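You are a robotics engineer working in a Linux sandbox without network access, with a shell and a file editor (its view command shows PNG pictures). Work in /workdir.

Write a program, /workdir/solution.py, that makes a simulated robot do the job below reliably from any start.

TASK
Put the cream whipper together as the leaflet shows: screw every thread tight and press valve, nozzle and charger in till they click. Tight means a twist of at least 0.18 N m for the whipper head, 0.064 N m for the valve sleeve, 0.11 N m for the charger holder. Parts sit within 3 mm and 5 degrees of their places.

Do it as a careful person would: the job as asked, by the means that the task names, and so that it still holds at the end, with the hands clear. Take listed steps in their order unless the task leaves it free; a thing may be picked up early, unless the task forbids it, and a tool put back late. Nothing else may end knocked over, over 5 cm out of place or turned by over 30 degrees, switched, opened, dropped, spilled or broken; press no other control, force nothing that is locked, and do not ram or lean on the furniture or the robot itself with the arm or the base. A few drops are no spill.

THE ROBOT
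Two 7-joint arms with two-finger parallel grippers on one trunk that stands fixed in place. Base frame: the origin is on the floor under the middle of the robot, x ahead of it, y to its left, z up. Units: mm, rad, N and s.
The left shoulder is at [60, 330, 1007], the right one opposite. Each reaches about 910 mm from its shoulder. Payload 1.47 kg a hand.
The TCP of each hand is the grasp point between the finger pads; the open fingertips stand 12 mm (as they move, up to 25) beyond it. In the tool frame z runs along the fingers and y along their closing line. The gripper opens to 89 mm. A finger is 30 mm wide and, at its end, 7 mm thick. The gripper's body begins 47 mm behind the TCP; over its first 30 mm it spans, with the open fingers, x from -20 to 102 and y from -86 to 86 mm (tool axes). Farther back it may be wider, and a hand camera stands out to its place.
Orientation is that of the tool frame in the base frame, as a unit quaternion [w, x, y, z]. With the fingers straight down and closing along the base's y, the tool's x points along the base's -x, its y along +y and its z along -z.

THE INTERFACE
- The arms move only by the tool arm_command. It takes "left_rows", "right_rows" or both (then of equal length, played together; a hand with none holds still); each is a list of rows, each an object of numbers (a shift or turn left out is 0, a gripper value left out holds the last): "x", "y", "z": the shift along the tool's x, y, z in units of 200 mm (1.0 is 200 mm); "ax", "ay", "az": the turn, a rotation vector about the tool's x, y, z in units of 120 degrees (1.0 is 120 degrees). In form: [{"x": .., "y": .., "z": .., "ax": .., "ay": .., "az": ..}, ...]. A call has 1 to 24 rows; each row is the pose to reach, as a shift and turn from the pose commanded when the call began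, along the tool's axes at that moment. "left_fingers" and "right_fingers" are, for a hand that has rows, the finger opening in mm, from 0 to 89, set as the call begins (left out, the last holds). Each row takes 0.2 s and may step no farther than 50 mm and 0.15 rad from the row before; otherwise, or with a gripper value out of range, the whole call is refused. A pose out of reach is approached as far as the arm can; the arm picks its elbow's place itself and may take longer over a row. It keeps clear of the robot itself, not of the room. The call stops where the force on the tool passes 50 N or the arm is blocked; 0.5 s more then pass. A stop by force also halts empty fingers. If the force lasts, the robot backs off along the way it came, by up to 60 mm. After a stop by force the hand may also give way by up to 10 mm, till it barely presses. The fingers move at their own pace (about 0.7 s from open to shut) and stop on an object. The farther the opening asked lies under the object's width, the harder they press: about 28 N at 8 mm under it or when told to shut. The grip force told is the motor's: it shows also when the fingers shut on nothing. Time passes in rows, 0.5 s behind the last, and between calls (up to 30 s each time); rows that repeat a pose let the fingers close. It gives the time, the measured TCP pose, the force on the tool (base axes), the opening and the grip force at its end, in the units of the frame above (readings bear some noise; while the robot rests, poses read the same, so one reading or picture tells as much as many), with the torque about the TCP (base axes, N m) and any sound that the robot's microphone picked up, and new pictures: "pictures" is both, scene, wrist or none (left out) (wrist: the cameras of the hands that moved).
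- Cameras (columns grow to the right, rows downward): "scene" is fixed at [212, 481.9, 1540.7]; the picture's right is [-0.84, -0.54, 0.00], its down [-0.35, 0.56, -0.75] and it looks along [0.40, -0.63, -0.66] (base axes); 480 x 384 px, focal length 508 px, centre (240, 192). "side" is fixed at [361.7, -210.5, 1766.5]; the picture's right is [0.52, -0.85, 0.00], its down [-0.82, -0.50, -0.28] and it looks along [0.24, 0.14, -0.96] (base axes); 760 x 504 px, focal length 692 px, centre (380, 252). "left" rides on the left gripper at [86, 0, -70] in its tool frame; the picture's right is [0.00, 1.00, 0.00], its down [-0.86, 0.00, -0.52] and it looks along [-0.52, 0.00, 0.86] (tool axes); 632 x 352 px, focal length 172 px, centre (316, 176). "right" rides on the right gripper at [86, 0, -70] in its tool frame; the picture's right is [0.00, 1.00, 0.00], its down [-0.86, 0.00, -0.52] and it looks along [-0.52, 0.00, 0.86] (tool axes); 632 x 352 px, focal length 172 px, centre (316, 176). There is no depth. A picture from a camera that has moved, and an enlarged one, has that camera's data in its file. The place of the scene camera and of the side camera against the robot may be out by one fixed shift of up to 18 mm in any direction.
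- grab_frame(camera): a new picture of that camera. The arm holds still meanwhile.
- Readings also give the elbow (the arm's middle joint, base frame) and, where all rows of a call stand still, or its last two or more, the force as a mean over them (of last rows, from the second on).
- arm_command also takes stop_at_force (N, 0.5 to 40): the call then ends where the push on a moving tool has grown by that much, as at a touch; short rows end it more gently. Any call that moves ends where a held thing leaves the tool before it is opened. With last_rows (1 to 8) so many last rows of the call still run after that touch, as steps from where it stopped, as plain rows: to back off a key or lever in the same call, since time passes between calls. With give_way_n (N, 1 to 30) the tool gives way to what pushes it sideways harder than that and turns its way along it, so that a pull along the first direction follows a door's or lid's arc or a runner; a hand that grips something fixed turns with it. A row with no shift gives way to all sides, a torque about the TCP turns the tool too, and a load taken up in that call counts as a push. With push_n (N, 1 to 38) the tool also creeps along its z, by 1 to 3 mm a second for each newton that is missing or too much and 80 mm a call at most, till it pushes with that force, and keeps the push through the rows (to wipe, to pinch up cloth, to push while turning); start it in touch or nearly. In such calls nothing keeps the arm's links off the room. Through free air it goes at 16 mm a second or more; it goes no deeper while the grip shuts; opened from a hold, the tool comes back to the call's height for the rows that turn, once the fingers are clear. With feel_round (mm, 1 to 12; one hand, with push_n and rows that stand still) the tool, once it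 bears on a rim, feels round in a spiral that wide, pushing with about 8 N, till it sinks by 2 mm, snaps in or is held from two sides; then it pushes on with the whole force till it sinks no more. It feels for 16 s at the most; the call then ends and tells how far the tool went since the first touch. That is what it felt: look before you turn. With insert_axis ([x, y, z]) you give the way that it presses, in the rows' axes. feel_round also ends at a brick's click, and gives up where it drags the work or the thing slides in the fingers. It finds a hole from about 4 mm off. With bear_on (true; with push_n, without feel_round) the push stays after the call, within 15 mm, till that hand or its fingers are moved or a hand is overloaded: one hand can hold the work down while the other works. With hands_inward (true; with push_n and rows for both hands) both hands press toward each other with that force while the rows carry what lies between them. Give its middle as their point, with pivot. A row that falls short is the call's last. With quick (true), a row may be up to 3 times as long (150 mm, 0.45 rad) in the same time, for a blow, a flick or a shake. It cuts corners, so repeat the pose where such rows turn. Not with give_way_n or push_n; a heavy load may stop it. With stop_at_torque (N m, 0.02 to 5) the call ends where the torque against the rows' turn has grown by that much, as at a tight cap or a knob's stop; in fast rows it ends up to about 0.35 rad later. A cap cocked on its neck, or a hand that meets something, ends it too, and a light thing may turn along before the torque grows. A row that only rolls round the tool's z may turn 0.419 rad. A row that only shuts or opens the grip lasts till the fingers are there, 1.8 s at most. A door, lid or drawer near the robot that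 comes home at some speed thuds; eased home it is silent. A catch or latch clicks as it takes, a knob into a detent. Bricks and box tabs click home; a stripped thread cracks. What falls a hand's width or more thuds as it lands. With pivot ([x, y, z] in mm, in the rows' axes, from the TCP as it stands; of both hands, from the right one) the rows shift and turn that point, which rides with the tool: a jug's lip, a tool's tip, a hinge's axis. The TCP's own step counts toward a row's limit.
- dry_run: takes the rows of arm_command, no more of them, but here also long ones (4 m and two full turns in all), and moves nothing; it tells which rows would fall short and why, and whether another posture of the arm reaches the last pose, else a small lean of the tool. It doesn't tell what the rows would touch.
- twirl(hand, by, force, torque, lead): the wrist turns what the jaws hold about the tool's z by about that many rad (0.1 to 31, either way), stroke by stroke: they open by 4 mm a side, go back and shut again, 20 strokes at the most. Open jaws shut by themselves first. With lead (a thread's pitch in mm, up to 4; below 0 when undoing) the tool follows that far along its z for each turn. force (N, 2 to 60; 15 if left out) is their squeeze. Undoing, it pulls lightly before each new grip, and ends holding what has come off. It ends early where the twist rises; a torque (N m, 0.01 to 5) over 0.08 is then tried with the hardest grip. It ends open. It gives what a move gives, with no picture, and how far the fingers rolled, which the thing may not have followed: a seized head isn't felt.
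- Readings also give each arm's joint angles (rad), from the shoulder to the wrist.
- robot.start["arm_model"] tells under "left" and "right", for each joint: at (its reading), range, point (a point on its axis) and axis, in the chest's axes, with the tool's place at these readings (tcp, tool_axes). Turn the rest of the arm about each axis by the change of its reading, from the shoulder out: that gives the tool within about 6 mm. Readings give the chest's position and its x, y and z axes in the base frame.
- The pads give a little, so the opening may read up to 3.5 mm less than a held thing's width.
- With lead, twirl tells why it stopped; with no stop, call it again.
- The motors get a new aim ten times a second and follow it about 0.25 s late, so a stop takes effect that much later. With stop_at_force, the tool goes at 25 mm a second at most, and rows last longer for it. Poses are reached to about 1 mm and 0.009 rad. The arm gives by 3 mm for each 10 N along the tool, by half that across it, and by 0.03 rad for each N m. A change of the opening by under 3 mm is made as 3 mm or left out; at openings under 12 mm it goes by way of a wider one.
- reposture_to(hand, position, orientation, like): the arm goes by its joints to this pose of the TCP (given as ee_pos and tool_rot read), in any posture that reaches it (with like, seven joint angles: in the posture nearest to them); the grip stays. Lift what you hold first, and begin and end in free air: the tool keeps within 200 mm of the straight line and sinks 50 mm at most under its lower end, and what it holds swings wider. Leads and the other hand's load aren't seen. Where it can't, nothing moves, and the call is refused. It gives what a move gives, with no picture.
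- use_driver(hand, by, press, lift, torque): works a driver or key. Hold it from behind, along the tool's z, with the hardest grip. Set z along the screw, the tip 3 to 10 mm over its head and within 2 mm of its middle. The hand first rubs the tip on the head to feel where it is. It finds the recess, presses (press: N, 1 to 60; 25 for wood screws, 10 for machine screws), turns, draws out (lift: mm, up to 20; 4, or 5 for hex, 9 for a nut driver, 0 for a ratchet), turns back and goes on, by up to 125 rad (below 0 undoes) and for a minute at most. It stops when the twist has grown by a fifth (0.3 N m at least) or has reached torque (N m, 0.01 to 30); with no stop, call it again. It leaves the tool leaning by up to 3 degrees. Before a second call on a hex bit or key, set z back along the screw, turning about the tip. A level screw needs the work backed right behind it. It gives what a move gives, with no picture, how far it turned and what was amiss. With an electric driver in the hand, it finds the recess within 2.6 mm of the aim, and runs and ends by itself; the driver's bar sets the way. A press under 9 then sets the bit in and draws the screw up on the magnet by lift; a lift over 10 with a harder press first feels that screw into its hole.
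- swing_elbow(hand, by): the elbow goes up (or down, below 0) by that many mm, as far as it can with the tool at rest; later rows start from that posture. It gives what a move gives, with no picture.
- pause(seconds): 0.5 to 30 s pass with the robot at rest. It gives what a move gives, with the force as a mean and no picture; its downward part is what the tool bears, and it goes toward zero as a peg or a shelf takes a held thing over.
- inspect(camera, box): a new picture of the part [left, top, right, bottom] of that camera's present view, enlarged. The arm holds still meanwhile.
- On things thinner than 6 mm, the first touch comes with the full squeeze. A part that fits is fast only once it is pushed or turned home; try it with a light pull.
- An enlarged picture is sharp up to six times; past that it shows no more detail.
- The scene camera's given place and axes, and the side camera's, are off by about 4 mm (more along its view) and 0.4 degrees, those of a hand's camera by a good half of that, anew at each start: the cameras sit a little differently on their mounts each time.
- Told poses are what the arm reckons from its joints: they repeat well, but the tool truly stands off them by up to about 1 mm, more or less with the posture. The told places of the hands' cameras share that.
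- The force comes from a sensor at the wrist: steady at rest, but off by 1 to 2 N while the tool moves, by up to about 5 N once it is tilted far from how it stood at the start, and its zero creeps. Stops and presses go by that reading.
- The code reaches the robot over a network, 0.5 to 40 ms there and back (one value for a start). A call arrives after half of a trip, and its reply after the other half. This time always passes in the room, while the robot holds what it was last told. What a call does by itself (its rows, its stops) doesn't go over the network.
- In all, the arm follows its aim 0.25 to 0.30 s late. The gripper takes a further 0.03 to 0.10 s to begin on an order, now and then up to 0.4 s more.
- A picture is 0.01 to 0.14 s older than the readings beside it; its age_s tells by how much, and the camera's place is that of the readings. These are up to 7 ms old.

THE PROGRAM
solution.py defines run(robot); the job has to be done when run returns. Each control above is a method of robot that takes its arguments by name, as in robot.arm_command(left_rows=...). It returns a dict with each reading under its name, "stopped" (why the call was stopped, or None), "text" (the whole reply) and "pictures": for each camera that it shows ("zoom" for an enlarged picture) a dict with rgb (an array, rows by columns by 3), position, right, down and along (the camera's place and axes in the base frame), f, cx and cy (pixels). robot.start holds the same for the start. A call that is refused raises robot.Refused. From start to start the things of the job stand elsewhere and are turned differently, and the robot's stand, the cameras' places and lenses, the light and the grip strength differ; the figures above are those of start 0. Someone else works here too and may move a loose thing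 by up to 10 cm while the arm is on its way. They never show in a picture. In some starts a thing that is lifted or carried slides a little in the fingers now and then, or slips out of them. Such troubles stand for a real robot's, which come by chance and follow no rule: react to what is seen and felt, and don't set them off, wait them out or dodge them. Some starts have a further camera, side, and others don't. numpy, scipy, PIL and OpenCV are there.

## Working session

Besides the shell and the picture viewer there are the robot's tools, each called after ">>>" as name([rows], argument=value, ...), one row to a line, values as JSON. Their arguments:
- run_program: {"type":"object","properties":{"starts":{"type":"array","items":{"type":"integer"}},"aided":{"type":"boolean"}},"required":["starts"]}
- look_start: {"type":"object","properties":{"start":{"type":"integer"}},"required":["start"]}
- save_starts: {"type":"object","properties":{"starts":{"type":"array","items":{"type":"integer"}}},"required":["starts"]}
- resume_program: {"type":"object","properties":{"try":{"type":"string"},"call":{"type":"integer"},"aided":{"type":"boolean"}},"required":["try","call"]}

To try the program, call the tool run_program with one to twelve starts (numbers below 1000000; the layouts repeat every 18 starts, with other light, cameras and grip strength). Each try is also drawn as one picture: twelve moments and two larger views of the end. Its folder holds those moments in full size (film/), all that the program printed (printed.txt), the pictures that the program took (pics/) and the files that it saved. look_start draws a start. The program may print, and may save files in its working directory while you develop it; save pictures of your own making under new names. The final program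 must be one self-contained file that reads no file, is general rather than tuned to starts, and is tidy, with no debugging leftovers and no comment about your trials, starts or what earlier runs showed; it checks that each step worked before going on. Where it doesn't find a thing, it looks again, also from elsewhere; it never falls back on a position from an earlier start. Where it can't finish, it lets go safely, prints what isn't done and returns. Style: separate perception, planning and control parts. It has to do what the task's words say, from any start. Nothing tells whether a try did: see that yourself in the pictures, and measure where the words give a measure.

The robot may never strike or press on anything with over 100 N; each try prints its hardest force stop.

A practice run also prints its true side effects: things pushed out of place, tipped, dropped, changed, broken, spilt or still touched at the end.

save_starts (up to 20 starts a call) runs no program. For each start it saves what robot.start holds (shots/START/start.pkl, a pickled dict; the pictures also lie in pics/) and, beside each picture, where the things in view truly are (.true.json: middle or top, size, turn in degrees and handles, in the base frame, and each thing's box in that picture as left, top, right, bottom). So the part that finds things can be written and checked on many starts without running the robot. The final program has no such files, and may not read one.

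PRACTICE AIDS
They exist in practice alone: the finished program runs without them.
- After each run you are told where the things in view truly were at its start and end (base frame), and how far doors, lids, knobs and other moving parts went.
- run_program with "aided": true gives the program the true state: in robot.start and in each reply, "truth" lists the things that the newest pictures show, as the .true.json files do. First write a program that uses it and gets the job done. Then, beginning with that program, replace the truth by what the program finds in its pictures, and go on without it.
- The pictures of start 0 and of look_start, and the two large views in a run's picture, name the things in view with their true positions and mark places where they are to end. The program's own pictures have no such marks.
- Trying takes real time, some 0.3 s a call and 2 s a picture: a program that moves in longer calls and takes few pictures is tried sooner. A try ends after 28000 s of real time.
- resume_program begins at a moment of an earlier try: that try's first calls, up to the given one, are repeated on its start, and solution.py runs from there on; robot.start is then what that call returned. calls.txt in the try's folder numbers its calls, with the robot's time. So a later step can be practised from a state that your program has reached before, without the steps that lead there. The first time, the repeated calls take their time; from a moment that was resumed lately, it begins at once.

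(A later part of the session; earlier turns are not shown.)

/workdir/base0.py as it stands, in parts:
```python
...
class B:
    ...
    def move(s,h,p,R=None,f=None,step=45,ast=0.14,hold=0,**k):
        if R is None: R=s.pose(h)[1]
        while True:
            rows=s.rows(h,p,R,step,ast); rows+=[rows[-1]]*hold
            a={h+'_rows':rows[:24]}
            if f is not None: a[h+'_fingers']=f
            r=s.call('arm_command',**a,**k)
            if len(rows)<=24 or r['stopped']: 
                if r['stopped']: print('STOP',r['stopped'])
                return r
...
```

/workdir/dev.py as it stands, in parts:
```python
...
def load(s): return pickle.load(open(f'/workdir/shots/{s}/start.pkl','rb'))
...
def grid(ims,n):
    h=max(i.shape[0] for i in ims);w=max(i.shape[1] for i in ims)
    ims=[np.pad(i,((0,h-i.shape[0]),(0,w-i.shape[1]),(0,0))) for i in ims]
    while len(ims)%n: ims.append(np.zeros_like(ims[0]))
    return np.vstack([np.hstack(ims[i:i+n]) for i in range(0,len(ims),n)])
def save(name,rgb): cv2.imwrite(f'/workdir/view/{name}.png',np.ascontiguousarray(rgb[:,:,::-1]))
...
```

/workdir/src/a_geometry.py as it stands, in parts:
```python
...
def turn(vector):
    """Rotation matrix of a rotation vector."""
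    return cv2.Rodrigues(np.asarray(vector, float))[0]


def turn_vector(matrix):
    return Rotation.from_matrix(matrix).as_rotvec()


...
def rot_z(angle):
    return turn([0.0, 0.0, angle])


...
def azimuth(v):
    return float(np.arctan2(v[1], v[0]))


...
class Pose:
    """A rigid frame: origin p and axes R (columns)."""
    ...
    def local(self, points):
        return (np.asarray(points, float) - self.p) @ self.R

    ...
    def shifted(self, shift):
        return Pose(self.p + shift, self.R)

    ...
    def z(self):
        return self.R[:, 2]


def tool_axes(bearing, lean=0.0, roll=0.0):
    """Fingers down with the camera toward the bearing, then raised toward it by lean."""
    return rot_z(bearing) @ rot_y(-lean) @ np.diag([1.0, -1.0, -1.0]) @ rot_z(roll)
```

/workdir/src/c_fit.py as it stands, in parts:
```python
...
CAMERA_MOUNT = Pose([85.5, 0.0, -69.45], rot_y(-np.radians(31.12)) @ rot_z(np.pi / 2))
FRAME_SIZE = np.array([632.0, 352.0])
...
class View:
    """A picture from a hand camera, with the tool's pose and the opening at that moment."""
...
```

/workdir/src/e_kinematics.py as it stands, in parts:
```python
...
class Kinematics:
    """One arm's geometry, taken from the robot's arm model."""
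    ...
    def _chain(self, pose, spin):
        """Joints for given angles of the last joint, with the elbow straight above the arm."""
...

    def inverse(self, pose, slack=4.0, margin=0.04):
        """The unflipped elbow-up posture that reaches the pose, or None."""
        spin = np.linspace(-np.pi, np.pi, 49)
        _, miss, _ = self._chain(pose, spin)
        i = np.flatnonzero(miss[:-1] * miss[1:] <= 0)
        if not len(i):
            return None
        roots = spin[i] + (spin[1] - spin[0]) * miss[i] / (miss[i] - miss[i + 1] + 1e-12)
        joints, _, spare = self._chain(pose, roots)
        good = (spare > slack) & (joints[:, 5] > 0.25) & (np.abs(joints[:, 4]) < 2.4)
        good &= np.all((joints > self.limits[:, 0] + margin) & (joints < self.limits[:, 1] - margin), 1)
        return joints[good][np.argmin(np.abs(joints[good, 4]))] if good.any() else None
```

View /workdir/view/a.png

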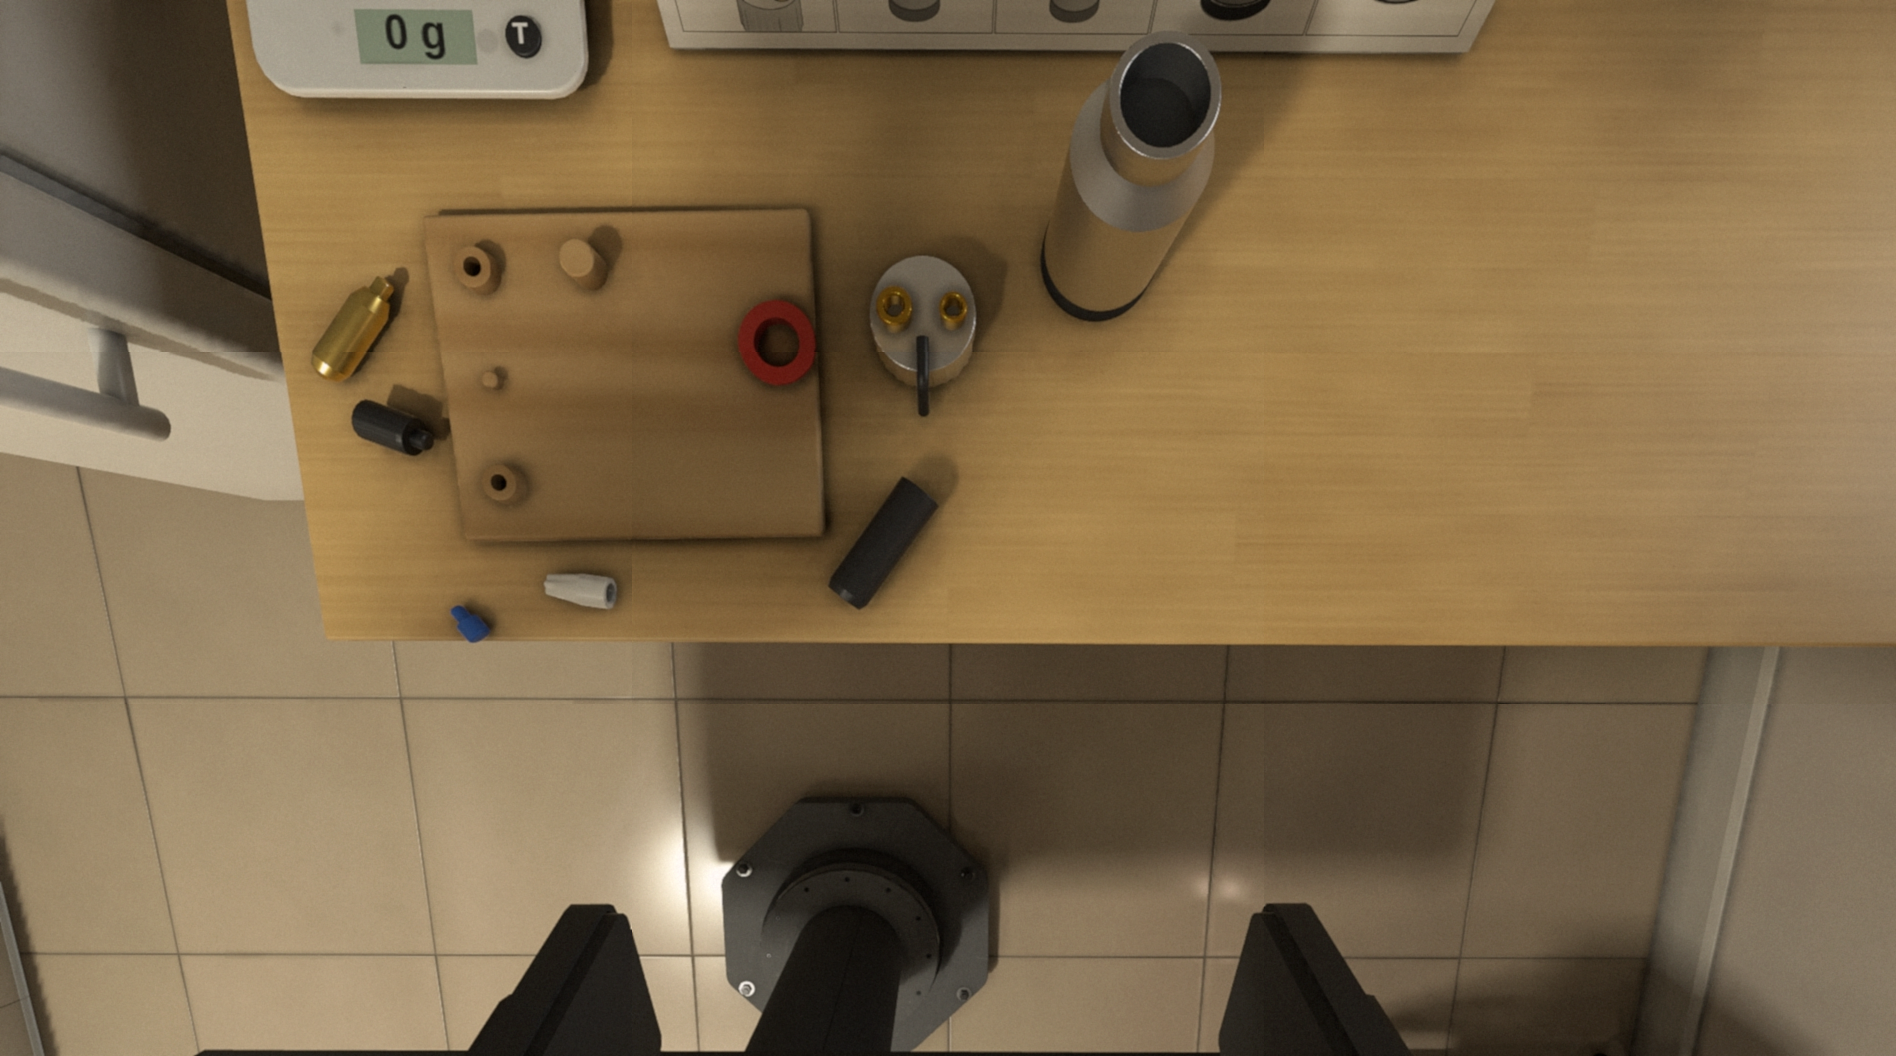

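View /workdir/view/b.png

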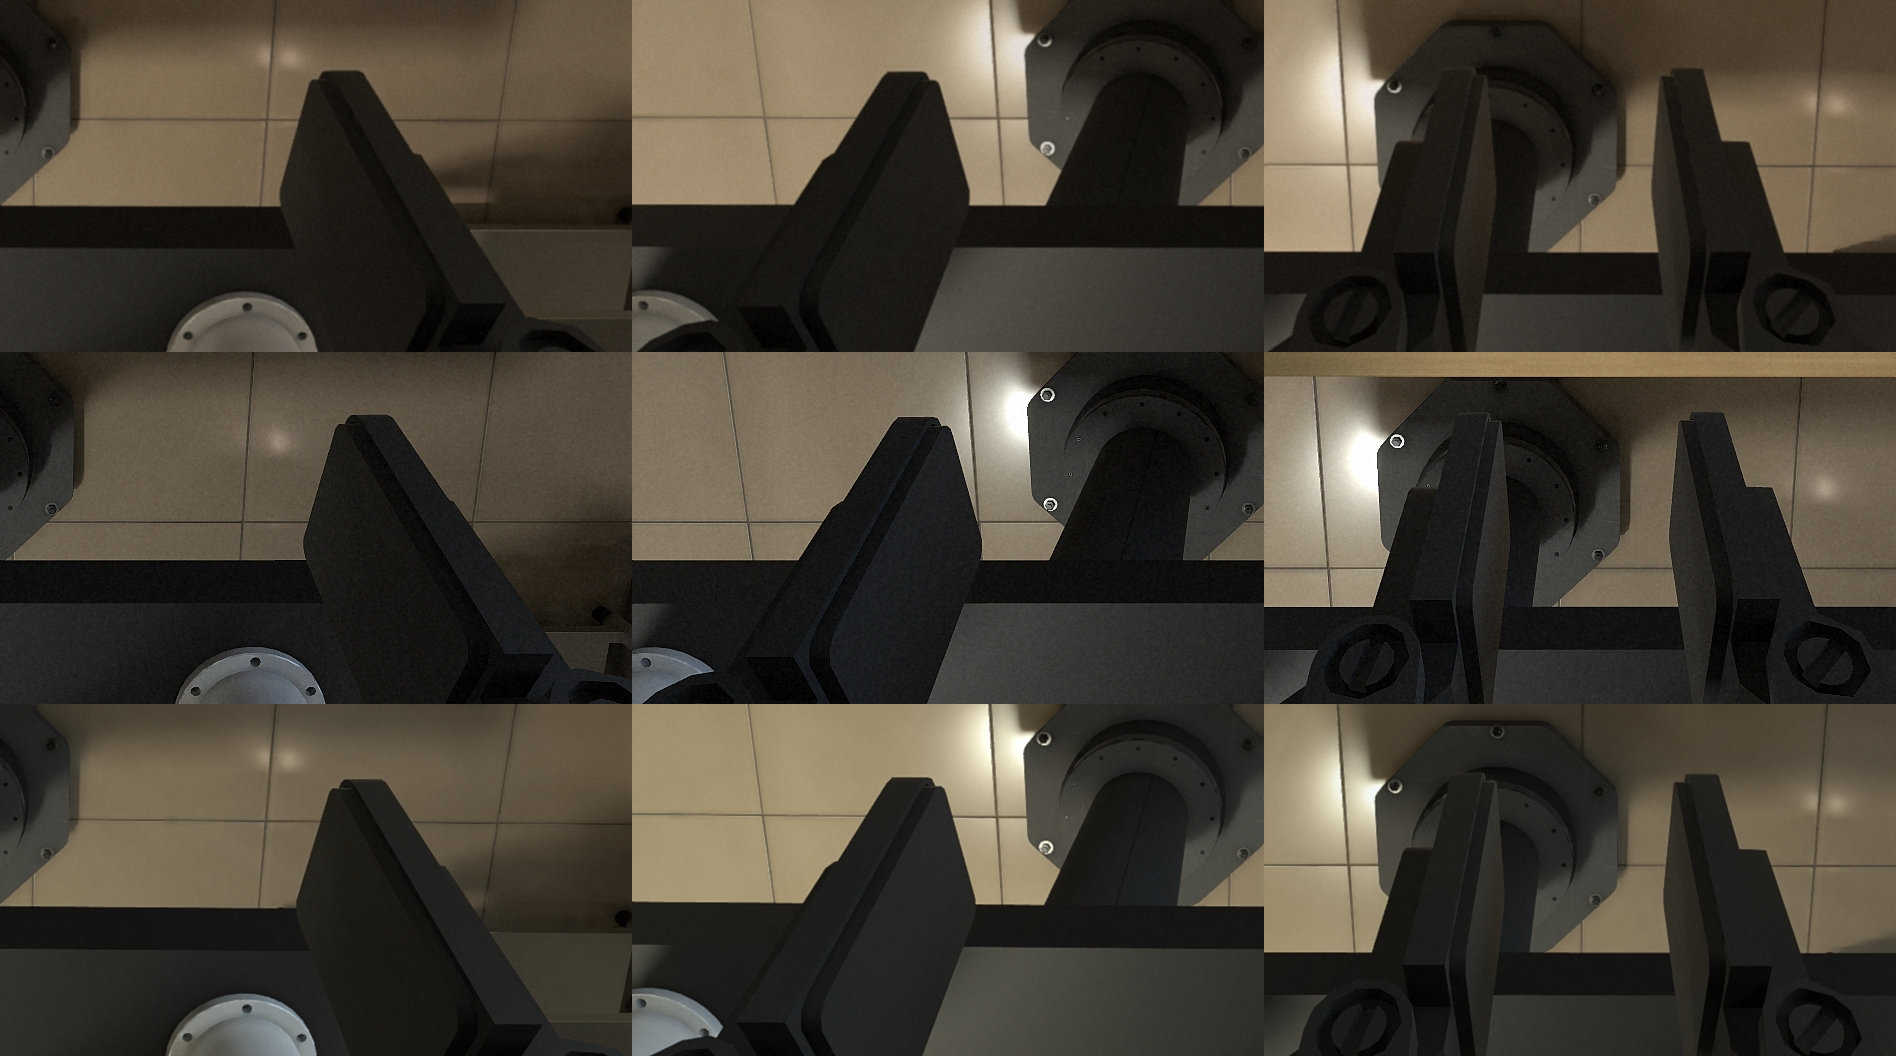

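```bash
cd /workdir; cat runs/006_start3/calls.txt | head -8; python - <<'E'
from dev import *
s=load(3); print({k:(v if k not in('pictures','arm_model','text') else '...') for k,v in s.items()})
print(s['arm_model']['right'])
from e_kinematics import *
K={h:Kinematics(s['arm_model'][h],Pose(s['chest position'],np.array(s['chest axes']).T)) for h in('left','right')}
print(K['right'].limits, K['right'].points, K['right'].offset,K['right'].length)
E
```

```text
1 3.9 s reposture_to
2 8.0 s reposture_to
3 9.3 s reposture_to
4 9.4 s inspect
5 9.4 s inspect
6 9.4 s inspect
7 9.5 s inspect
8 9.5 s inspect
{'stopped': None, 'text': '...', 't': 0.0, 'left_ee_pos': [378.9, 100.5, 1129.1], 'left_tool_rot': [0.002, 0.001, 1.0, 0.0], 'left_force': [0.0, 0.0, 0.0], 'left_ft_torque': [0.0, 0.0, 0.0], 'left_grip_width': 88.8, 'left_grip_force': 0.0, 'left_joint angles': [0.86, -0.276, -0.194, 1.855, -0.054, 1.555, -2.468], 'left_elbow': [48.0, 359.0, 1303.2], 'right_ee_pos': [360.0, -153.8, 1152.4], 'right_tool_rot': [0.0, 0.0, 1.0, 0.0], 'right_force': [0.0, 0.0, 0.0], 'right_ft_torque': [0.0, 0.0, 0.0], 'right_grip_width': 88.8, 'right_grip_force': 0.0, 'right_joint angles': [0.99, -0.424, -0.332, 1.892, -0.134, 1.653, -2.466], 'right_elbow': [33.1, -403.0, 1294.1], 'chest position': [0.1, -0.0, 1007.2], 'chest axes': [[1.0, -0.0002, 0.0], [0.0002, 1.0, 0.0], [0.0, 0.0, 1.0]], 'pictures': '...', 'arm_model': '...'}
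{'at': [0.98943, -0.42499, -0.33074, 1.89194, -0.13474, 1.653, -2.46632], 'range': [[-3.05433, 3.05433], [-2.02458, 2.05949], [-3.05433, 3.05433], [-0.05236, 3.15905], [-3.05433, 3.05433], [-1.65806, 3.10669], [-3.05433, 3.05433]], 'point': [[60.0, -330.0, 0.0], [60.0, -330.0, 0.0], [-6.3, -431.0, 266.9], [32.8, -402.5, 287.4], [300.8, -201.3, 392.2], [300.8, -201.3, 392.2], [360.1, -153.7, 295.2]], 'axis': [[0.0, 0.0, 1.0], [-0.8358, 0.5491, 0.0], [-0.2264, -0.3446, 0.911], [-0.628, 0.7666, 0.1339], [0.778, 0.6229, 0.0825], [-0.625, 0.7806, 0.0001], [0.0002, 0.0003, -1.0]], 'slides': [False, False, False, False, False, False, False], 'tcp': [360.1, -153.7, 145.4], 'tool_axes': [[-1.0, 0.0002, -0.0002], [0.0002, 1.0, 0.0003], [0.0002, 0.0003, -1.0]]}
[[-3.05  3.05]
 [-2.02  2.06]
 [-3.05  3.05]
 [-0.05  3.16]
 [-3.05  3.05]
 [-1.66  3.11]
 [-3.05  3.05]] [[  60.03 -330.01 1007.2 ]
 [  60.03 -330.01 1007.2 ]
 [  60.01 -330.06 1300.17]
 [ 112.56 -330.03 1300.17]
 [  35.03 -330.04 1642.63]
 [  35.03 -330.04 1642.63]
 [ -40.98 -329.95 1739.66]] 76.03873227088746 246.825793380199
```

```bash
cd /workdir; python - <<'E'
import re
p='src/e_kinematics.py';s=open(p).read()
i=s.index("    def inverse(self")
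s=s[:i]+'''    def inverse(self, pose, slack=4.0, margin=0.04):
        """The elbow-up posture with the least twisted wrist that reaches the pose, or None."""
        spin = np.linspace(-np.pi, np.pi, 49)
        _, miss, _ = self._chain(pose, spin)
        i = np.flatnonzero(miss[:-1] * miss[1:] <= 0)
        if not len(i):
            return None
        roots = spin[i] + (spin[1] - spin[0]) * miss[i] / (miss[i] - miss[i + 1] + 1e-12)
        joints, _, spare = self._chain(pose, roots)
        good = (spare > slack) & (np.abs(joints[:, 5]) > 0.25) & (np.abs(joints[:, 4]) < 2.0)
        good &= np.all((joints > self.limits[:, 0] + margin) & (joints < self.limits[:, 1] - margin), 1)
        return joints[good][np.argmin(np.abs(joints[good, 4]))] if good.any() else None
'''
open(p,'w').write(s)
E
cat > src/g_arm.py <<'E'
from c_fit import *
from e_kinematics import *
# ---8<---
class Setback(Exception):
    """A step went wrong in a way that a fresh look and another try may mend."""


class Arm:
    """Moves one arm to absolute poses and takes pictures with its hand camera."""

    def __init__(self, robot, side, readings):
        self.robot, self.side, self.readings = robot, side, readings
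        chest = Pose(readings['chest position'], np.array(readings['chest axes']).T)
        self.kinematics = Kinematics(readings['arm_model'][side], chest)
        self.mount = CAMERA_MOUNT
        self.aim = self.pose

    def reading(self, name):
        return np.array(self.readings[f'{self.side}_{name}'], float)

    @property
    def pose(self):
        return Pose(self.reading('ee_pos'), Rotation.from_quat(np.roll(self.reading('tool_rot'), -1)).as_matrix())

    @property
    def opening(self):
        return float(self.reading('grip_width'))

    def call(self, name, **arguments):
        try:
            reply = getattr(self.robot, name)(**arguments)
        except self.robot.Refused as reason:
            raise Setback(f'{name} was refused: {reason}') from None
        self.readings.update(reply)
        return reply

    def follow(self, poses, fingers=None, **options):
        """Play poses as the rows of one call."""
        rows = []
        for pose in poses:
            step = self.aim.inverse() * pose
            values = np.r_[step.p / 200.0, turn_vector(step.R) / np.radians(120.0)]
            rows.append(dict(zip(('x', 'y', 'z', 'ax', 'ay', 'az'), values.tolist())))
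        options[f'{self.side}_rows'] = rows
        if fingers is not None:
            options[f'{self.side}_fingers'] = float(np.clip(fingers, 0.0, 89.0))
        reply = self.call('arm_command', **options)
        self.aim = self.pose if reply['stopped'] or 'push_n' in options else poses[-1]
        return reply

    def move(self, goal, step=40.0, angle=0.14, fingers=None, **options):
        """Go straight to a pose."""
        start, twist = self.aim, turn_vector(goal.R @ self.aim.R.T)
        count = int(np.ceil(max(np.linalg.norm(goal.p - start.p) / step, np.linalg.norm(twist) / angle, 1.0)))
        poses = [Pose(start.p + k / count * (goal.p - start.p), turn(k / count * twist) @ start.R)
                 for k in range(1, count + 1)]
        for first in range(0, count, 24):
            reply = self.follow(poses[first:first + 24], fingers, **options)
            if reply['stopped']:
                break
        return reply

    def reposture(self, goal):
        joints = self.kinematics.inverse(goal)
        if joints is None:
            raise Setback('a pose is out of reach')
        reply = self.call('reposture_to', hand=self.side, position=goal.p.tolist(), like=joints.tolist(),
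                          orientation=np.roll(Rotation.from_matrix(goal.R).as_quat(), 1).tolist())
        self.aim = self.pose if reply['stopped'] else goal
        return reply

    def grip(self, opening):
        return self.follow([self.aim], opening)

    def picture(self, box):
        return self.call('inspect', camera=self.side, box=[float(edge) for edge in box])['pictures']['zoom']

    def view(self, picture):
        return View(picture, self.pose.p, self.opening, self.mount)

    def look(self, point, zoom):
        """An enlarged picture centred on a point."""
        q = (self.pose * self.mount).local(point)
        half = FRAME_SIZE / zoom / 2
        centre = np.clip(FRAME_SIZE / 2 + FOCAL_LENGTH * q[:2] / max(q[2], 1.0), half, FRAME_SIZE - half)
        return self.view(self.picture(np.r_[centre - half, centre + half]))
E
sed -i 's/^FRAME_SIZE = .*/&\nFOCAL_LENGTH = 172.0/' src/c_fit.py
cat > xp.py <<'E'
import sys; sys.path[:0]=['/workdir','/workdir/src']
from g_arm import *
import dev,pickle
np.set_printoptions(precision=2,suppress=True,linewidth=200)
class X:
    def __init__(s,robot,start):
        s.rd=dict(dev.load(start)); s.rd.update(robot.start); s.robot=robot
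        s.R=Arm(robot,'right',s.rd); s.L=Arm(robot,'left',s.rd); s.T={}; s.n=0
    def truth(s):
        r=s.R.call('grab_frame',camera='scene')
        for t in r.get('truth',[]): s.T[t['name'].split()[-1]]=t
        return s.T
    def show(s,tag,r=None,a=None,text=False):
        a=a or s.R
        print(tag,'t',s.rd['t'],a.pose.p,'z',a.pose.z.round(3),'az %.2f'%azimuth(a.pose.R[:,0]),'F',a.reading('force'),'T',a.reading('ft_torque').round(3).tolist(),'w',a.opening,a.reading('grip_force'),'|',r and r['stopped'],'|',r and {k:v for k,v in r.items() if k not in('text','pictures','truth','stopped','t') and not k.startswith(('left_','right_','chest'))})
        if text: print('   TEXT',r['text'][:1500])
    def pt(s,*names):
        s.truth()
        for n in names:
            t=s.T.get(n); print('  truth',n,t and (t['centre'],t['yaw'],t['tilt'],t['foot_top_z']), t and {k:v for k,v in t.items() if k not in('name','centre','yaw','tilt','foot_top_z','size','box')})
    def shot(s,name,P,z=4,a=None):
        v=(a or s.R).look(P,z); cv2.imwrite(name+'.png',v.rgb[:,:,::-1]); pickle.dump(v,open(name+'.pkl','wb')); return v
E
cat > solution.py <<'E'
import sys; sys.path[:0]=['/workdir']
from xp import *
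def run(robot):
    x=X(robot,3); R,L=x.R,x.L; T=x.truth()
    L.reposture(Pose([380,260,1155],tool_axes(0,0.35)))
    b=np.array(T['bottle']['centre']); b[2]=0
    Rv=tool_axes(1.2)
    x.show('above',R.reposture(Pose(b+[0,0,1000],Rv)),text=True)
    x.show('pre',R.move(Pose(b+[0,0,900+23],Rv),fingers=70))
    x.show('grip',R.grip(30))
    x.show('rest',R.call('pause',seconds=0.5))
    x.show('lift',R.move(Pose(b+[0,0,923+25],Rv)))
    x.show('rest',R.call('pause',seconds=0.5))
    site=np.array([600,-390,0.])
    x.show('carry',R.move(Pose(site+[0,0,923+25],Rv)))
    x.show('down',R.move(Pose(site+[0,0,920],Rv),stop_at_force=5),text=True)
    x.show('rest',R.call('pause',seconds=0.5))
    x.pt('bottle')
    for push in (2,10,20):
        x.show('push',R.follow([R.aim]*4,push_n=push,bear_on=True))
        for sg in(1,-1):
            a=R.aim
            x.show('turn %d'%push,R.follow([a*Pose([0,0,0],rot_z(sg*0.05*k)) for k in range(1,7)],push_n=push,bear_on=True))
        x.pt('bottle')
    x.show('open',R.grip(70))
    x.show('up',R.move(Pose(site+[0,0,1000],Rv)))
    x.pt('bottle')
E
```

```text
(no output)
```

>>> run_program(starts=[3], aided=true)

```text
start 3: the program ran to its end; ended at 33 s after 27 calls; force stops 0; side effects: none; picture: runs/008_start3/film.png
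truly, at the start (base frame, mm): whipper bottle middle [711.0, -235.0, 847.0], turned -111.0 degrees; red seal middle [662.0, -58.0, 795.0], turned 132.0 degrees; whipper head middle [664.0, -138.0, 800.0], turned 89.0 degrees; blue valve middle [511.0, 136.0, 787.0], turned 127.0 degrees; valve sleeve middle [618.0, 160.0, 791.0], turned -20.0 degrees; star nozzle middle [531.0, 66.0, 788.0], turned -8.0 degrees; cream charger middle [671.0, 179.0, 789.0], turned -131.0 degrees; charger holder middle [556.0, -113.0, 794.0], turned -127.0 degrees; whipper parts board middle [645.0, 27.0, 794.0], turned -89.0 degrees
truly, at the end (base frame, mm): whipper bottle middle [602.0, -390.0, 847.0], turned -102.0 degrees; red seal middle [662.0, -58.0, 795.0], turned 132.0 degrees; whipper head middle [664.0, -138.0, 800.0], turned 89.0 degrees; blue valve middle [511.0, 136.0, 787.0], turned 127.0 degrees; valve sleeve middle [618.0, 160.0, 791.0], turned -20.0 degrees; star nozzle middle [531.0, 66.0, 788.0], turned -8.0 degrees; cream charger middle [671.0, 179.0, 789.0], turned -131.0 degrees; charger holder middle [556.0, -113.0, 794.0], turned -127.0 degrees; leaflet middle [905.0, -215.0, 913.0], turned -90.0 degrees; teaspoon middle [892.0, -526.0, 834.0], turned -75.0 degrees; small black cup middle [898.0, -555.0, 808.0], turned -90.0 degrees
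truly, parts that move: kitchen scale tare button slides from 0 (shut) to 2 (open) mm: -0 at the start, -0 to -0 on the way, -0 at the end
.02] w 42.8 27.5 | None | {}
  truth bottle ([600.0, -390.0, 848.0], -111.0, 0, [780.0, 915.0]) {}
push t 17.6 [ 600.3 -389.9  923.1] z [-0.  0. -1.] az 1.20 F [-0.1  0.3 -0.3] T [-0.03, 0.05, 0.01] w 42.8 28.3 | None | {"right joints allow a turn about the tool's z of": [4.538, -1.745]}
turn 2 t 19.3 [ 600.4 -389.9  923. ] z [ 0.  0. -1.] az 0.90 F [-0.2  0.1  0.1] T [0.01, -0.02, 0.0] w 42.8 27.8 | None | {"right joints allow a turn about the tool's z of": [4.189, -2.094]}
turn 2 t 21.1 [ 600.4 -389.6  923. ] z [ 0.  0. -1.] az 1.20 F [ 1.1  0.3 -0.5] T [0.01, -0.03, 0.02] w 42.8 28.2 | None | {"right joints allow a turn about the tool's z of": [4.538, -1.745]}
  truth bottle ([600.0, -390.0, 848.0], -111.0, 0, [780.0, 915.0]) {}
push t 22.5 [ 600.5 -389.6  923. ] z [ 0.  0. -1.] az 1.20 F [-1.5  0.9  7. ] T [0.05, 0.09, 0.01] w 42.8 27.8 | None | {"right joints allow a turn about the tool's z of": [4.538, -1.745]}
turn 10 t 24.4 [ 601.2 -390.3  920.7] z [ 0. -0. -1.] az 0.90 F [1.  0.  5.6] T [0.07, 0.15, -0.03] w 42.3 28.4 | None | {"right joints allow a turn about the tool's z of": [4.189, -2.094]}
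turn 10 t 26.1 [ 600.7 -390.3  920. ] z [ 0. -0. -1.] az 1.20 F [-0.1 -0.7  7.6] T [0.02, 0.14, -0.14] w 42.3 28.0 | None | {"right joints allow a turn about the tool's z of": [4.538, -1.745]}
  truth bottle ([601.0, -390.0, 847.0], -102.0, 0, [780.0, 915.0]) {}
push t 27.5 [ 601.  -390.5  918.9] z [ 0.01  0.   -1.  ] az 1.20 F [-2.7  0.3 16.1] T [0.03, 0.28, -0.12] w 42.3 27.6 | None | {"right joints allow a turn about the tool's z of": [4.538, -1.745]}
turn 20 t 29.3 [ 602.3 -389.8  918.3] z [ 0.01  0.   -1.  ] az 0.91 F [-0.4  0.3 16.7] T [-0.06, 0.13, 0.33] w 42.3 28.2 | None | {"right joints allow a turn about the tool's z of": [4.712, -2.094]}
turn 20 t 31.1 [ 601.9 -389.7  918.2] z [ 0.01 -0.   -1.  ] az 1.19 F [-1.5  1.1 17.1] T [0.05, 0.25, -0.32] w 42.3 27.6 | None | {"right joints allow a turn about the tool's z of": [4.538, -1.745]}
  truth bottle ([602.0, -390.0, 847.0], -102.0, 0, [780.0, 915.0]) {}
open t 32.2 [ 600.  -390.   905.9] z [-0.01  0.   -1.  ] az 1.20 F [0.2 0.  0. ] T [0.01, 0.03, 0.0] w 70.0 0.1 | None | {"right joints allow a turn about the tool's z of": [4.538, -1.745]}
up t 33.4 [ 598.6 -390.5  987.9] z [-0.01  0.   -1.  ] az 1.21 F [ 0.5 -0.1 -0.1] T [0.0, 0.07, -0.02] w 70.0 0.0 | None | {"right joints allow a turn about the tool's z of": [4.538, -1.745]}
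  truth bottle ([602.0, -390.0, 847.0], -102.0, 0, [780.0, 915.0]) {}
```

```bash
cd /workdir; head -c 5000 runs/008_start3/printed.txt
```

```text
above t 6.4 [ 711.1 -235.1 1000.8] z [ 0.  0. -1.] az 1.20 F [-0.1 -0.2  0. ] T [0.03, 0.0, 0.0] w 88.8 0.0 | None | {}
   TEXT t: 6.4
left_ee_pos: [380.0, 260.1, 1155.1]
left_tool_rot: [-0.001, 0.985, 0.0, 0.175]
left_force: [0.1, 0.0, 0.2]
left_ft_torque: [0.01, 0.01, 0.01]
left_grip_width: 88.8
left_grip_force: 0.1
left_joint angles: [0.262, -0.75, 0.012, 2.241, -0.089, 1.314, 0.279]
left_elbow: [-96.0, 370.9, 1257.0]
right_ee_pos: [711.1, -235.1, 1000.8]
right_tool_rot: [0.0, 0.827, 0.563, 0.0]
right_force: [-0.1, -0.2, 0.0]
right_ft_torque: [0.03, 0.0, 0.0]
right_grip_width: 88.8
right_grip_force: 0.0
right_joint angles: [0.141, 0.737, 0.005, 0.888, -0.003, 1.517, -1.049]
right_elbow: [292.8, -295.9, 1189.0]
chest position: [0.1, -0.0, 1007.2]
chest axes: [[1.0, 0.0, 0.0], [0.0, 1.0, 0.0], [0.0, 0.0, 1.0]]
pre t 7.4 [ 711.1 -235.   923.3] z [-0.  0. -1.] az 1.20 F [ 0.3  0.  -0.1] T [0.0, 0.05, -0.01] w 70.0 0.1 | None | {"right joints allow a turn about the tool's z of": [4.363, -2.094]}
grip t 8.6 [ 711.2 -234.7  923.1] z [-0.  0. -1.] az 1.20 F [ 0.7  0.6 -0.1] T [0.0, -0.03, 0.02] w 42.8 27.4 | None | {"right joints allow a turn about the tool's z of": [4.363, -2.094]}
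rest t 9.6 [ 711.2 -234.8  923.1] z [-0.  0. -1.] az 1.20 F [0.6 0.4 0.1] T [0.06, -0.02, 0.02] w 42.8 27.8 | None | {}
lift t 10.5 [ 711.  -234.9  946.8] z [-0.01 -0.   -1.  ] az 1.20 F [ 0.3  0.  -3.3] T [0.0, 0.02, -0.01] w 42.8 28.2 | None | {"right joints allow a turn about the tool's z of": [4.363, -2.094]}
rest t 11.5 [ 711.1 -235.2  947.8] z [-0. -0. -1.] az 1.20 F [ 0.3  0.1 -3.1] T [-0.02, 0.04, 0.0] w 42.8 28.0 | None | {}
carry t 13.1 [ 599.6 -389.4  947.5] z [-0.  0. -1.] az 1.20 F [ 0.8  0.9 -2.8] T [-0.1, 0.1, 0.0] w 42.8 27.9 | None | {"right joints allow a turn about the tool's z of": [4.538, -1.745]}
down t 15.1 [ 600.2 -389.9  923.1] z [ 0.  0. -1.] az 1.20 F [ 1.1 -0.2 -2.2] T [0.03, 0.04, 0.02] w 42.8 27.5 | stopped in row 1 (right hand): the force on the tool changed by as much as was asked; the commanded pose now lies on the row's line, as far along as the tool got | {"right joints allow a turn about the tool's z of": [4.538, -1.745], 'stopped in row 1 (right hand)': "the force on the tool changed by as much as was asked; the commanded pose now lies on the row's line, as far along as the tool got"}
   TEXT t: 15.1
left_ee_pos: [380.2, 259.9, 1155.1]
left_tool_rot: [-0.001, 0.985, 0.0, 0.175]
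left_force: [0.1, -0.1, 0.2]
left_ft_torque: [0.0, 0.02, 0.02]
left_grip_width: 88.8
left_grip_force: 0.0
left_joint angles: [0.262, -0.75, 0.012, 2.241, -0.089, 1.314, 0.281]
left_elbow: [-96.0, 370.9, 1257.0]
right_ee_pos: [600.2, -389.9, 923.1]
right_tool_rot: [0.0, 0.826, 0.564, 0.0]
right_force: [1.1, -0.2, -2.2]
right_ft_torque: [0.03, 0.04, 0.02]
right_grip_width: 42.8
right_grip_force: 27.5
right_joint angles: [-0.072, 0.283, -0.044, 1.812, 0.014, 1.049, -1.319]
right_elbow: [191.9, -342.1, 1273.8]
right joints allow a turn about the tool's z of: [4.538, -1.745]
chest position: [0.1, -0.0, 1007.2]
chest axes: [[1.0, 0.0, 0.0], [0.0, 1.0, 0.0], [0.0, 0.0, 1.0]]
stopped in row 1 (right hand): the force on the tool changed by as much as was asked; the commanded pose now lies on the row's line, as far along as the tool got
rest t 16.2 [ 600.3 -389.9  923.1] z [-0.  0. -1.] az 1.20 F [ 0.6  0.  -2.6] T [0.01, 0.06, 0.02] w 42.8 27.5 | None | {}
  truth bottle ([600.0, -390.0, 848.0], -111.0, 0, [780.0, 915.0]) {}
push t 17.6 [ 600.3 -389.9  923.1] z [-0.  0. -1.] az 1.20 F [-0.1  0.3 -0.3] T [-0.03, 0.05, 0.01] w 42.8 28.3 | None | {"right joints allow a turn about the tool's z of": [4.538, -1.745]}
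turn 2 t 19.3 [ 600.4 -389.9  923. ] z [ 0.  0. -1.] az 0.90 F [-0.2  0.1  0.1] T [0.01, -0.02, 0.0] w 42.8 27.8 | None | {"right joints allow a turn about the tool's z of": [4.189, -2.094]}
turn 2 t 21.1 [ 600.4 -389.6  923. ] z [ 0.  0. -1.] az 1.20 F [ 1.1  0.3 -0.5] T [0.01, -0.03, 0.02] w 42.8 28.2 | None | {"right joints allow a turn about the tool's z of": [4.538, -1.745]}
  truth bottle ([600.0, -390.0, 848.0], -111.0, 0, [780.0, 915.0]) {}
push t 22.5 [ 600.5 -389.6  923. ] z [ 0.  0. -1.] az 1.20 F [-1.5  0.9  7. ] T [0.05, 0.09, 0.01] w 42.8 27.8 | None | {"right joints allow a turn about the tool's z of": [4.538, -1.745]}
turn 10 t 24.4 [ 601.2 -390.3  920.7] z [ 0. -0. -1.] az 0.90 F [1.  0.  5.6] T [0.07, 0.15, -0.03] w 42.3 28.4 | None | {"right joints allow a turn about the tool's z of": [4.189, -2.094]}
turn 10 t 26.1 [ 600.7 -390.3  920. ] z [ 0. -0. -1.] az 1.20 F [-0.1 -0.7  7.6] T [0.02, 0.14, -0.14] w 42.3 28.0 | None | {"right joints allow a turn about the tool's z of": [4.538, -1.745]}
  truth bottle ([601.0, -390.0, 847.0], -102.0, 0, [780.0, 915.0]) {}
push t 27.5 [ 601.  -390.5  918.9] z [ 0.01  0.   -1.  ] az 1.20 F [-2.7  0.3 16.1] T [0.03, 0.28, -0.12] w 42.3 27.6 | None | {"right joints allow a turn about the tool's z of": [4.538, -1.745]}
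turn 20 t 29.3 [ 602.3 -389.8  918.3] z [ 0.01  0.   -1.
```

```bash
cd /workdir; python - <<'E'
p='xp.py';s=open(p).read()
s=s.replace("not k.startswith(('left_','right_','chest'))","not k.startswith(('left','right','chest','stopped'))").replace("r and r['stopped'],","r and r['stopped'] and r['stopped'][:150],")
open(p,'w').write(s)
p='src/g_arm.py';s=open(p).read()
s=s.replace("""        self.aim = self.pose if reply['stopped'] or 'push_n' in options else poses[-1]
""","""        self.aim = poses[-1]
        if reply['stopped'] or 'push_n' in options or np.linalg.norm(self.aim.p - self.pose.p) > 4.0:
            self.aim = self.pose
""")
open(p,'w').write(s)
E
cat > solution.py <<'E'
import sys; sys.path[:0]=['/workdir']
from xp import *
def run(robot):
    x=X(robot,3); R,L=x.R,x.L; T=x.truth()
    site=np.array([601.8,-390,0.])
    s=np.array([662,-58,0.]); Rv=tool_axes(np.pi/2)
    R.move(R.aim.shifted([0,0,60]))
    x.show('above',R.reposture(Pose(s+[0,0,930],Rv)))
    x.show('pre',R.move(Pose(s+[0,0,795.5+23.8],Rv),fingers=54))
    x.shot('s0',s+[0,0,795])
    x.show('grip',R.grip(39))
    x.shot('s1',s+[0,0,795])
    x.show('lift',R.move(Pose(s+[0,0,980],Rv)))
    x.show('carry',R.move(Pose(site+[0,0,980],Rv)))
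    x.show('near',R.move(Pose(site+[0,0,948],Rv)))
    x.shot('s2',site+[0,0,915]); x.pt('seal','bottle')
    x.show('down',R.move(Pose(site+[0,0,930],Rv),step=2,stop_at_force=4))
    x.shot('s3',site+[0,0,915]); x.pt('seal','bottle')
    x.show('open',R.grip(54))
    x.show('up',R.move(Pose(site+[0,0,1000],Rv)))
    x.shot('s4',site+[0,0,915]); x.pt('seal','bottle')
    h=np.array([673,-138,0.]); Rh=tool_axes(0.0)
    x.show('above',R.move(Pose(h+[0,0,1000],Rh)))
    x.show('pre',R.move(Pose(h+[0,0,780+10+21.8],Rh),fingers=72))
    x.show('grip',R.grip(45))
    x.shot('h0',h+[0,0,800],3)
    x.show('lift',R.move(Pose(h+[0,0,980],Rh)))
    x.show('carry',R.move(Pose(site+[0,0,980],Rh)))
    x.show('near',R.move(Pose(site+[0,0,956],Rh)))
    x.shot('h1',site+[0,0,915],3); x.pt('head','bottle')
    x.show('down',R.move(Pose(site+[0,0,920],Rh),step=2,stop_at_force=5))
    x.shot('h2',site+[0,0,915],3); x.pt('head','bottle','seal')
E
```

```text
(no output)
```

>>> resume_program(try="008_start3", call=27, aided=true)

```text
start 3: the program ran to its end; ended at 63 s after 31 calls; force stops 0; side effects: whip holder on the floor; picture: runs/009_start3/film.png
truly, at the start (base frame, mm): whipper bottle middle [711.0, -235.0, 847.0], turned -111.0 degrees; red seal middle [662.0, -58.0, 795.0], turned 132.0 degrees; whipper head middle [664.0, -138.0, 800.0], turned 89.0 degrees; blue valve middle [511.0, 136.0, 787.0], turned 127.0 degrees; valve sleeve middle [618.0, 160.0, 791.0], turned -20.0 degrees; star nozzle middle [531.0, 66.0, 788.0], turned -8.0 degrees; cream charger middle [671.0, 179.0, 789.0], turned -131.0 degrees; charger holder middle [556.0, -113.0, 794.0], turned -127.0 degrees; whipper parts board middle [645.0, 27.0, 794.0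], turned -89.0 degrees
truly, at the end (base frame, mm): whipper bottle middle [602.0, -390.0, 847.0], turned -102.0 degrees; red seal middle [660.0, -60.0, 795.0], turned 138.0 degrees; whipper head middle [641.0, -121.0, 800.0], turned 43.0 degrees; blue valve middle [511.0, 136.0, 787.0], turned 127.0 degrees; valve sleeve middle [618.0, 160.0, 791.0], turned -20.0 degrees; star nozzle middle [531.0, 66.0, 788.0], turned -8.0 degrees; cream charger middle [671.0, 179.0, 789.0], turned -131.0 degrees; charger holder middle [344.0, -71.0, 37.0], turned 141.0 degrees; teaspoon middle [892.0, -526.0, 834.0], turned -75.0 degrees; leaflet middle [905.0, -215.0, 913.0], turned -90.0 degrees; small black cup middle [898.0, -555.0, 808.0], turned -90.0 degrees; whipper parts board middle [645.0, 27.0, 794.0], turned -89.0 degrees
truly, parts that move: kitchen scale tare button slides from 0 (shut) to 2 (open) mm: -0 at the start, -0 to -0 on the way, -0 at the end
 None | {}
carry t 42.0 [ 601.7 -389.8  980.8] z [-0. -0. -1.] az 1.57 F [0.3 0.4 0. ] T [-0.05, 0.04, -0.01] w 39.2 0.0 | None | {}
near t 42.7 [ 602.3 -389.7  949. ] z [ 0.  0. -1.] az 1.57 F [0.7 0.  0. ] T [-0.01, 0.1, 0.0] w 39.2 0.0 | None | {}
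  truth seal ([660.0, -60.0, 795.0], 138.0, 0, [790.0, 800.0]) {}
  truth bottle ([602.0, -390.0, 847.0], -102.0, 0, [780.0, 915.0]) {}
down t 44.9 [ 602. -390.  939.] z [-0. -0. -1.] az 1.57 F [0.7 0.3 0.5] T [-0.04, 0.04, -0.01] w 39.2 0.6 | stopped in row 8 (right hand): the force on the tool changed by as much as was asked; the commanded pose now lies on the row's line, as far along as t | {}
  truth seal ([660.0, -60.0, 795.0], 138.0, 0, [790.0, 800.0]) {}
  truth bottle ([602.0, -390.0, 847.0], -102.0, 0, [780.0, 915.0]) {}
open t 46.0 [ 601.9 -390.   939. ] z [-0. -0. -1.] az 1.57 F [-0.1  0.2 -0.3] T [-0.03, -0.01, -0.01] w 54.3 0.0 | None | {}
up t 46.9 [ 601.  -389.7  999.3] z [ 0.  0. -1.] az 1.57 F [ 0.5  0.2 -0.6] T [-0.04, 0.07, -0.01] w 54.0 0.1 | None | {}
  truth seal ([660.0, -60.0, 795.0], 138.0, 0, [790.0, 800.0]) {}
  truth bottle ([602.0, -390.0, 847.0], -102.0, 0, [780.0, 915.0]) {}
above t 50.0 [ 672.8 -139.1 1000.3] z [ 0. -0. -1.] az -0.01 F [0.4 0.  0.3] T [0.0, 0.06, -0.01] w 54.3 0.1 | None | {}
pre t 51.5 [ 674.  -137.5  812.7] z [ 0. -0. -1.] az -0.01 F [ 0.5 -0.3  0.3] T [0.05, 0.05, 0.0] w 72.5 0.1 | None | {}
grip t 52.5 [ 673.2 -138.2  811.8] z [ 0. -0. -1.] az -0.01 F [ 0.1 -0.1 -0.2] T [-0.03, -0.01, 0.0] w 56.8 27.5 | None | {}
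lift t 54.3 [ 672.6 -138.7  980.2] z [ 0. -0. -1.] az -0.01 F [ 0.2 -0.3 -0.4] T [0.04, 0.01, -0.01] w 56.8 28.1 | None | {}
carry t 55.6 [ 633.3 -275.6  980.4] z [ 0.  0. -1.] az -0.00 F [ 0.3  0.2 -0.2] T [0.0, 0.04, -0.01] w 45.1 0.1 | stopped in row 4 (right hand): the held thing left the tool; the commanded pose is now the measured one | {'heard': 'thud'}
near t 57.7 [ 602.8 -389.3  956.1] z [ 0. -0. -1.] az -0.00 F [0.1 0.4 0.4] T [-0.05, 0.02, 0.0] w 45.1 0.0 | None | {'heard': 'thud'}
  truth head ([641.0, -121.0, 800.0], 43.0, 180, [780.0, 820.0]) {}
  truth bottle ([602.0, -390.0, 847.0], -102.0, 0, [780.0, 915.0]) {}
down t 62.8 [ 601.5 -389.9  919.9] z [ 0. -0. -1.] az -0.00 F [ 0.   0.1 -0.2] T [-0.02, 0.01, 0.0] w 45.1 0.0 | None | {}
  truth head ([641.0, -121.0, 800.0], 43.0, 180, [780.0, 820.0]) {}
  truth bottle ([602.0, -390.0, 847.0], -102.0, 0, [780.0, 915.0]) {}
  truth seal ([660.0, -60.0, 795.0], 138.0, 0, [790.0, 800.0]) {}
```

```bash
cd /workdir; head -4 runs/009_start3/printed.txt | cut -c1-250; cat > g.py <<'E'
import sys,cv2
from dev import *
d=sys.argv[1]; n=int(sys.argv[2])
ims=[cv2.imread(f'runs/{d}/{k}.png')[:,:,::-1] for k in sys.argv[3:]]
ims=[(255*(i/255.)**0.75).astype(np.uint8) for i in ims]
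save('a',grid(ims,n))
E
python g.py 009_start3 2 s0 s1 s3 h0
```

```text
above t 35.8 [662.8 -57.9 929.8] z [ 0. -0. -1.] az 1.57 F [0.6 0.2 0. ] T [-0.02, 0.09, 0.02] w 70.0 0.1 | None | {}
pre t 36.9 [662.6 -58.  819.7] z [ 0. -0. -1.] az 1.57 F [0.2 0.4 0.5] T [-0.05, 0.03, -0.01] w 54.0 0.1 | None | {}
grip t 38.0 [661.7 -57.8 819.7] z [-0. -0. -1.] az 1.57 F [ 0.4 -0.2  0. ] T [0.02, 0.08, -0.01] w 40.0 1.2 | None | {}
lift t 39.6 [661.6 -58.6 979.2] z [-0. -0. -1.] az 1.57 F [ 0.5  0.  -0.6] T [0.0, 0.07, -0.01] w 39.2 0.1 | None | {}
```

View /workdir/view/a.png

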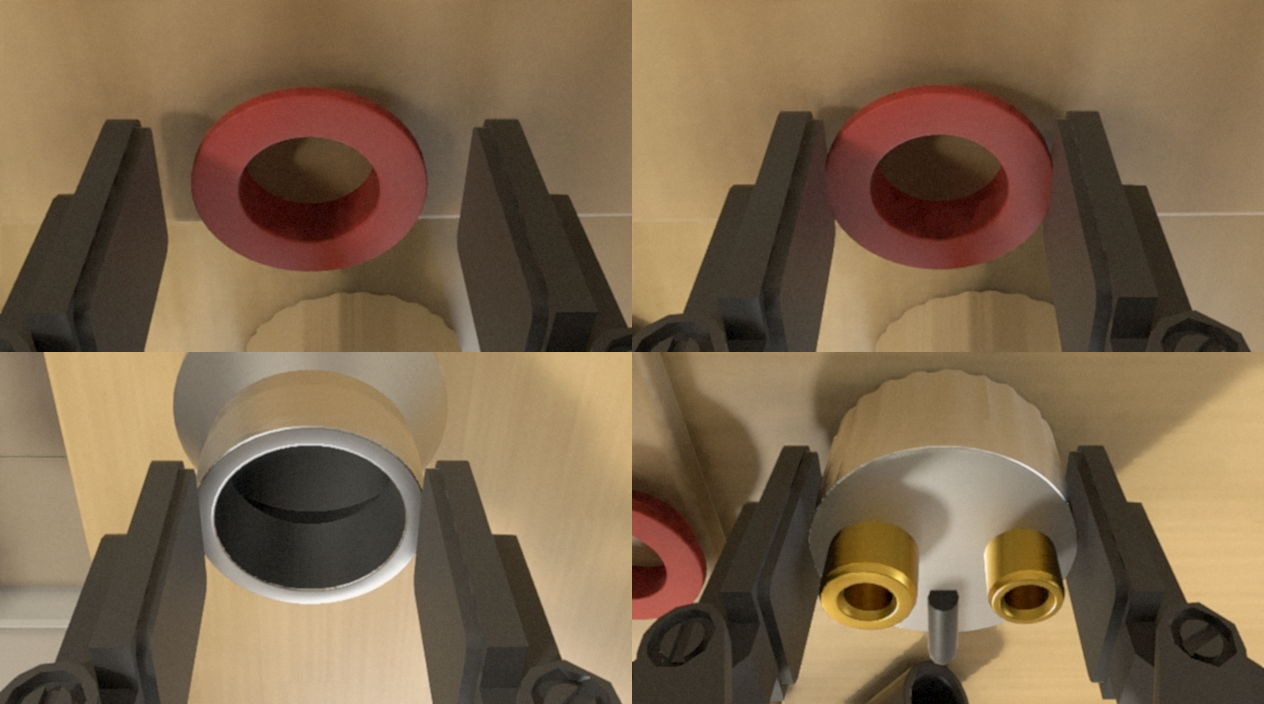

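```bash
cd /workdir
cat > solution.py <<'E'
import sys; sys.path[:0]=['/workdir']
from xp import *
def run(robot):
    x=X(robot,3); R,L=x.R,x.L; T=x.truth()
    site=np.array([601.8,-390,0.]); mid=np.array([650,-290,0.])
    s=np.array([662,-58,0.]); Rv=tool_axes(np.pi/2)
    R.move(R.aim.shifted([0,0,60]))
    x.show('above',R.reposture(Pose(s+[0,0,930],Rv)))
    x.show('pre',R.move(Pose(s+[0,0,795+23.8],Rv),fingers=54))
    x.show('grip',R.grip(33))
    x.shot('s1',s+[0,0,795])
    x.show('lift',R.move(Pose(s+[0,0,860],Rv)))
    x.show('carry',R.move(Pose(mid+[0,0,860],Rv)))
    x.show('carry',R.move(Pose(mid+[0,0,955],Rv)))
    x.show('near',R.move(Pose(site+[0,0,950],Rv)))
    x.shot('s2',site+[0,0,915]); x.pt('seal','bottle')
    x.show('down',R.move(Pose(site+[0,0,930],Rv),step=2,stop_at_force=4))
    x.shot('s3',site+[0,0,915]); x.pt('seal','bottle')
    x.show('open',R.grip(54))
    x.show('up',R.move(Pose(site+[0,0,1000],Rv)))
    x.shot('s4',site+[0,0,915]); x.pt('seal','bottle')
    h=np.array([673,-138,0.]); Rh=tool_axes(0.0)
    x.show('above',R.move(Pose(h+[0,0,1000],Rh)))
    x.show('pre',R.move(Pose(h+[0,0,780+10+21.8],Rh),fingers=72))
    x.show('grip',R.grip(45))
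    x.show('lift',R.move(Pose(h+[0,0,825],Rh)))
    x.show('carry',R.move(Pose(mid+[30,30,825],Rh)))
    x.pt('head')
E
```

```text
(no output)
```

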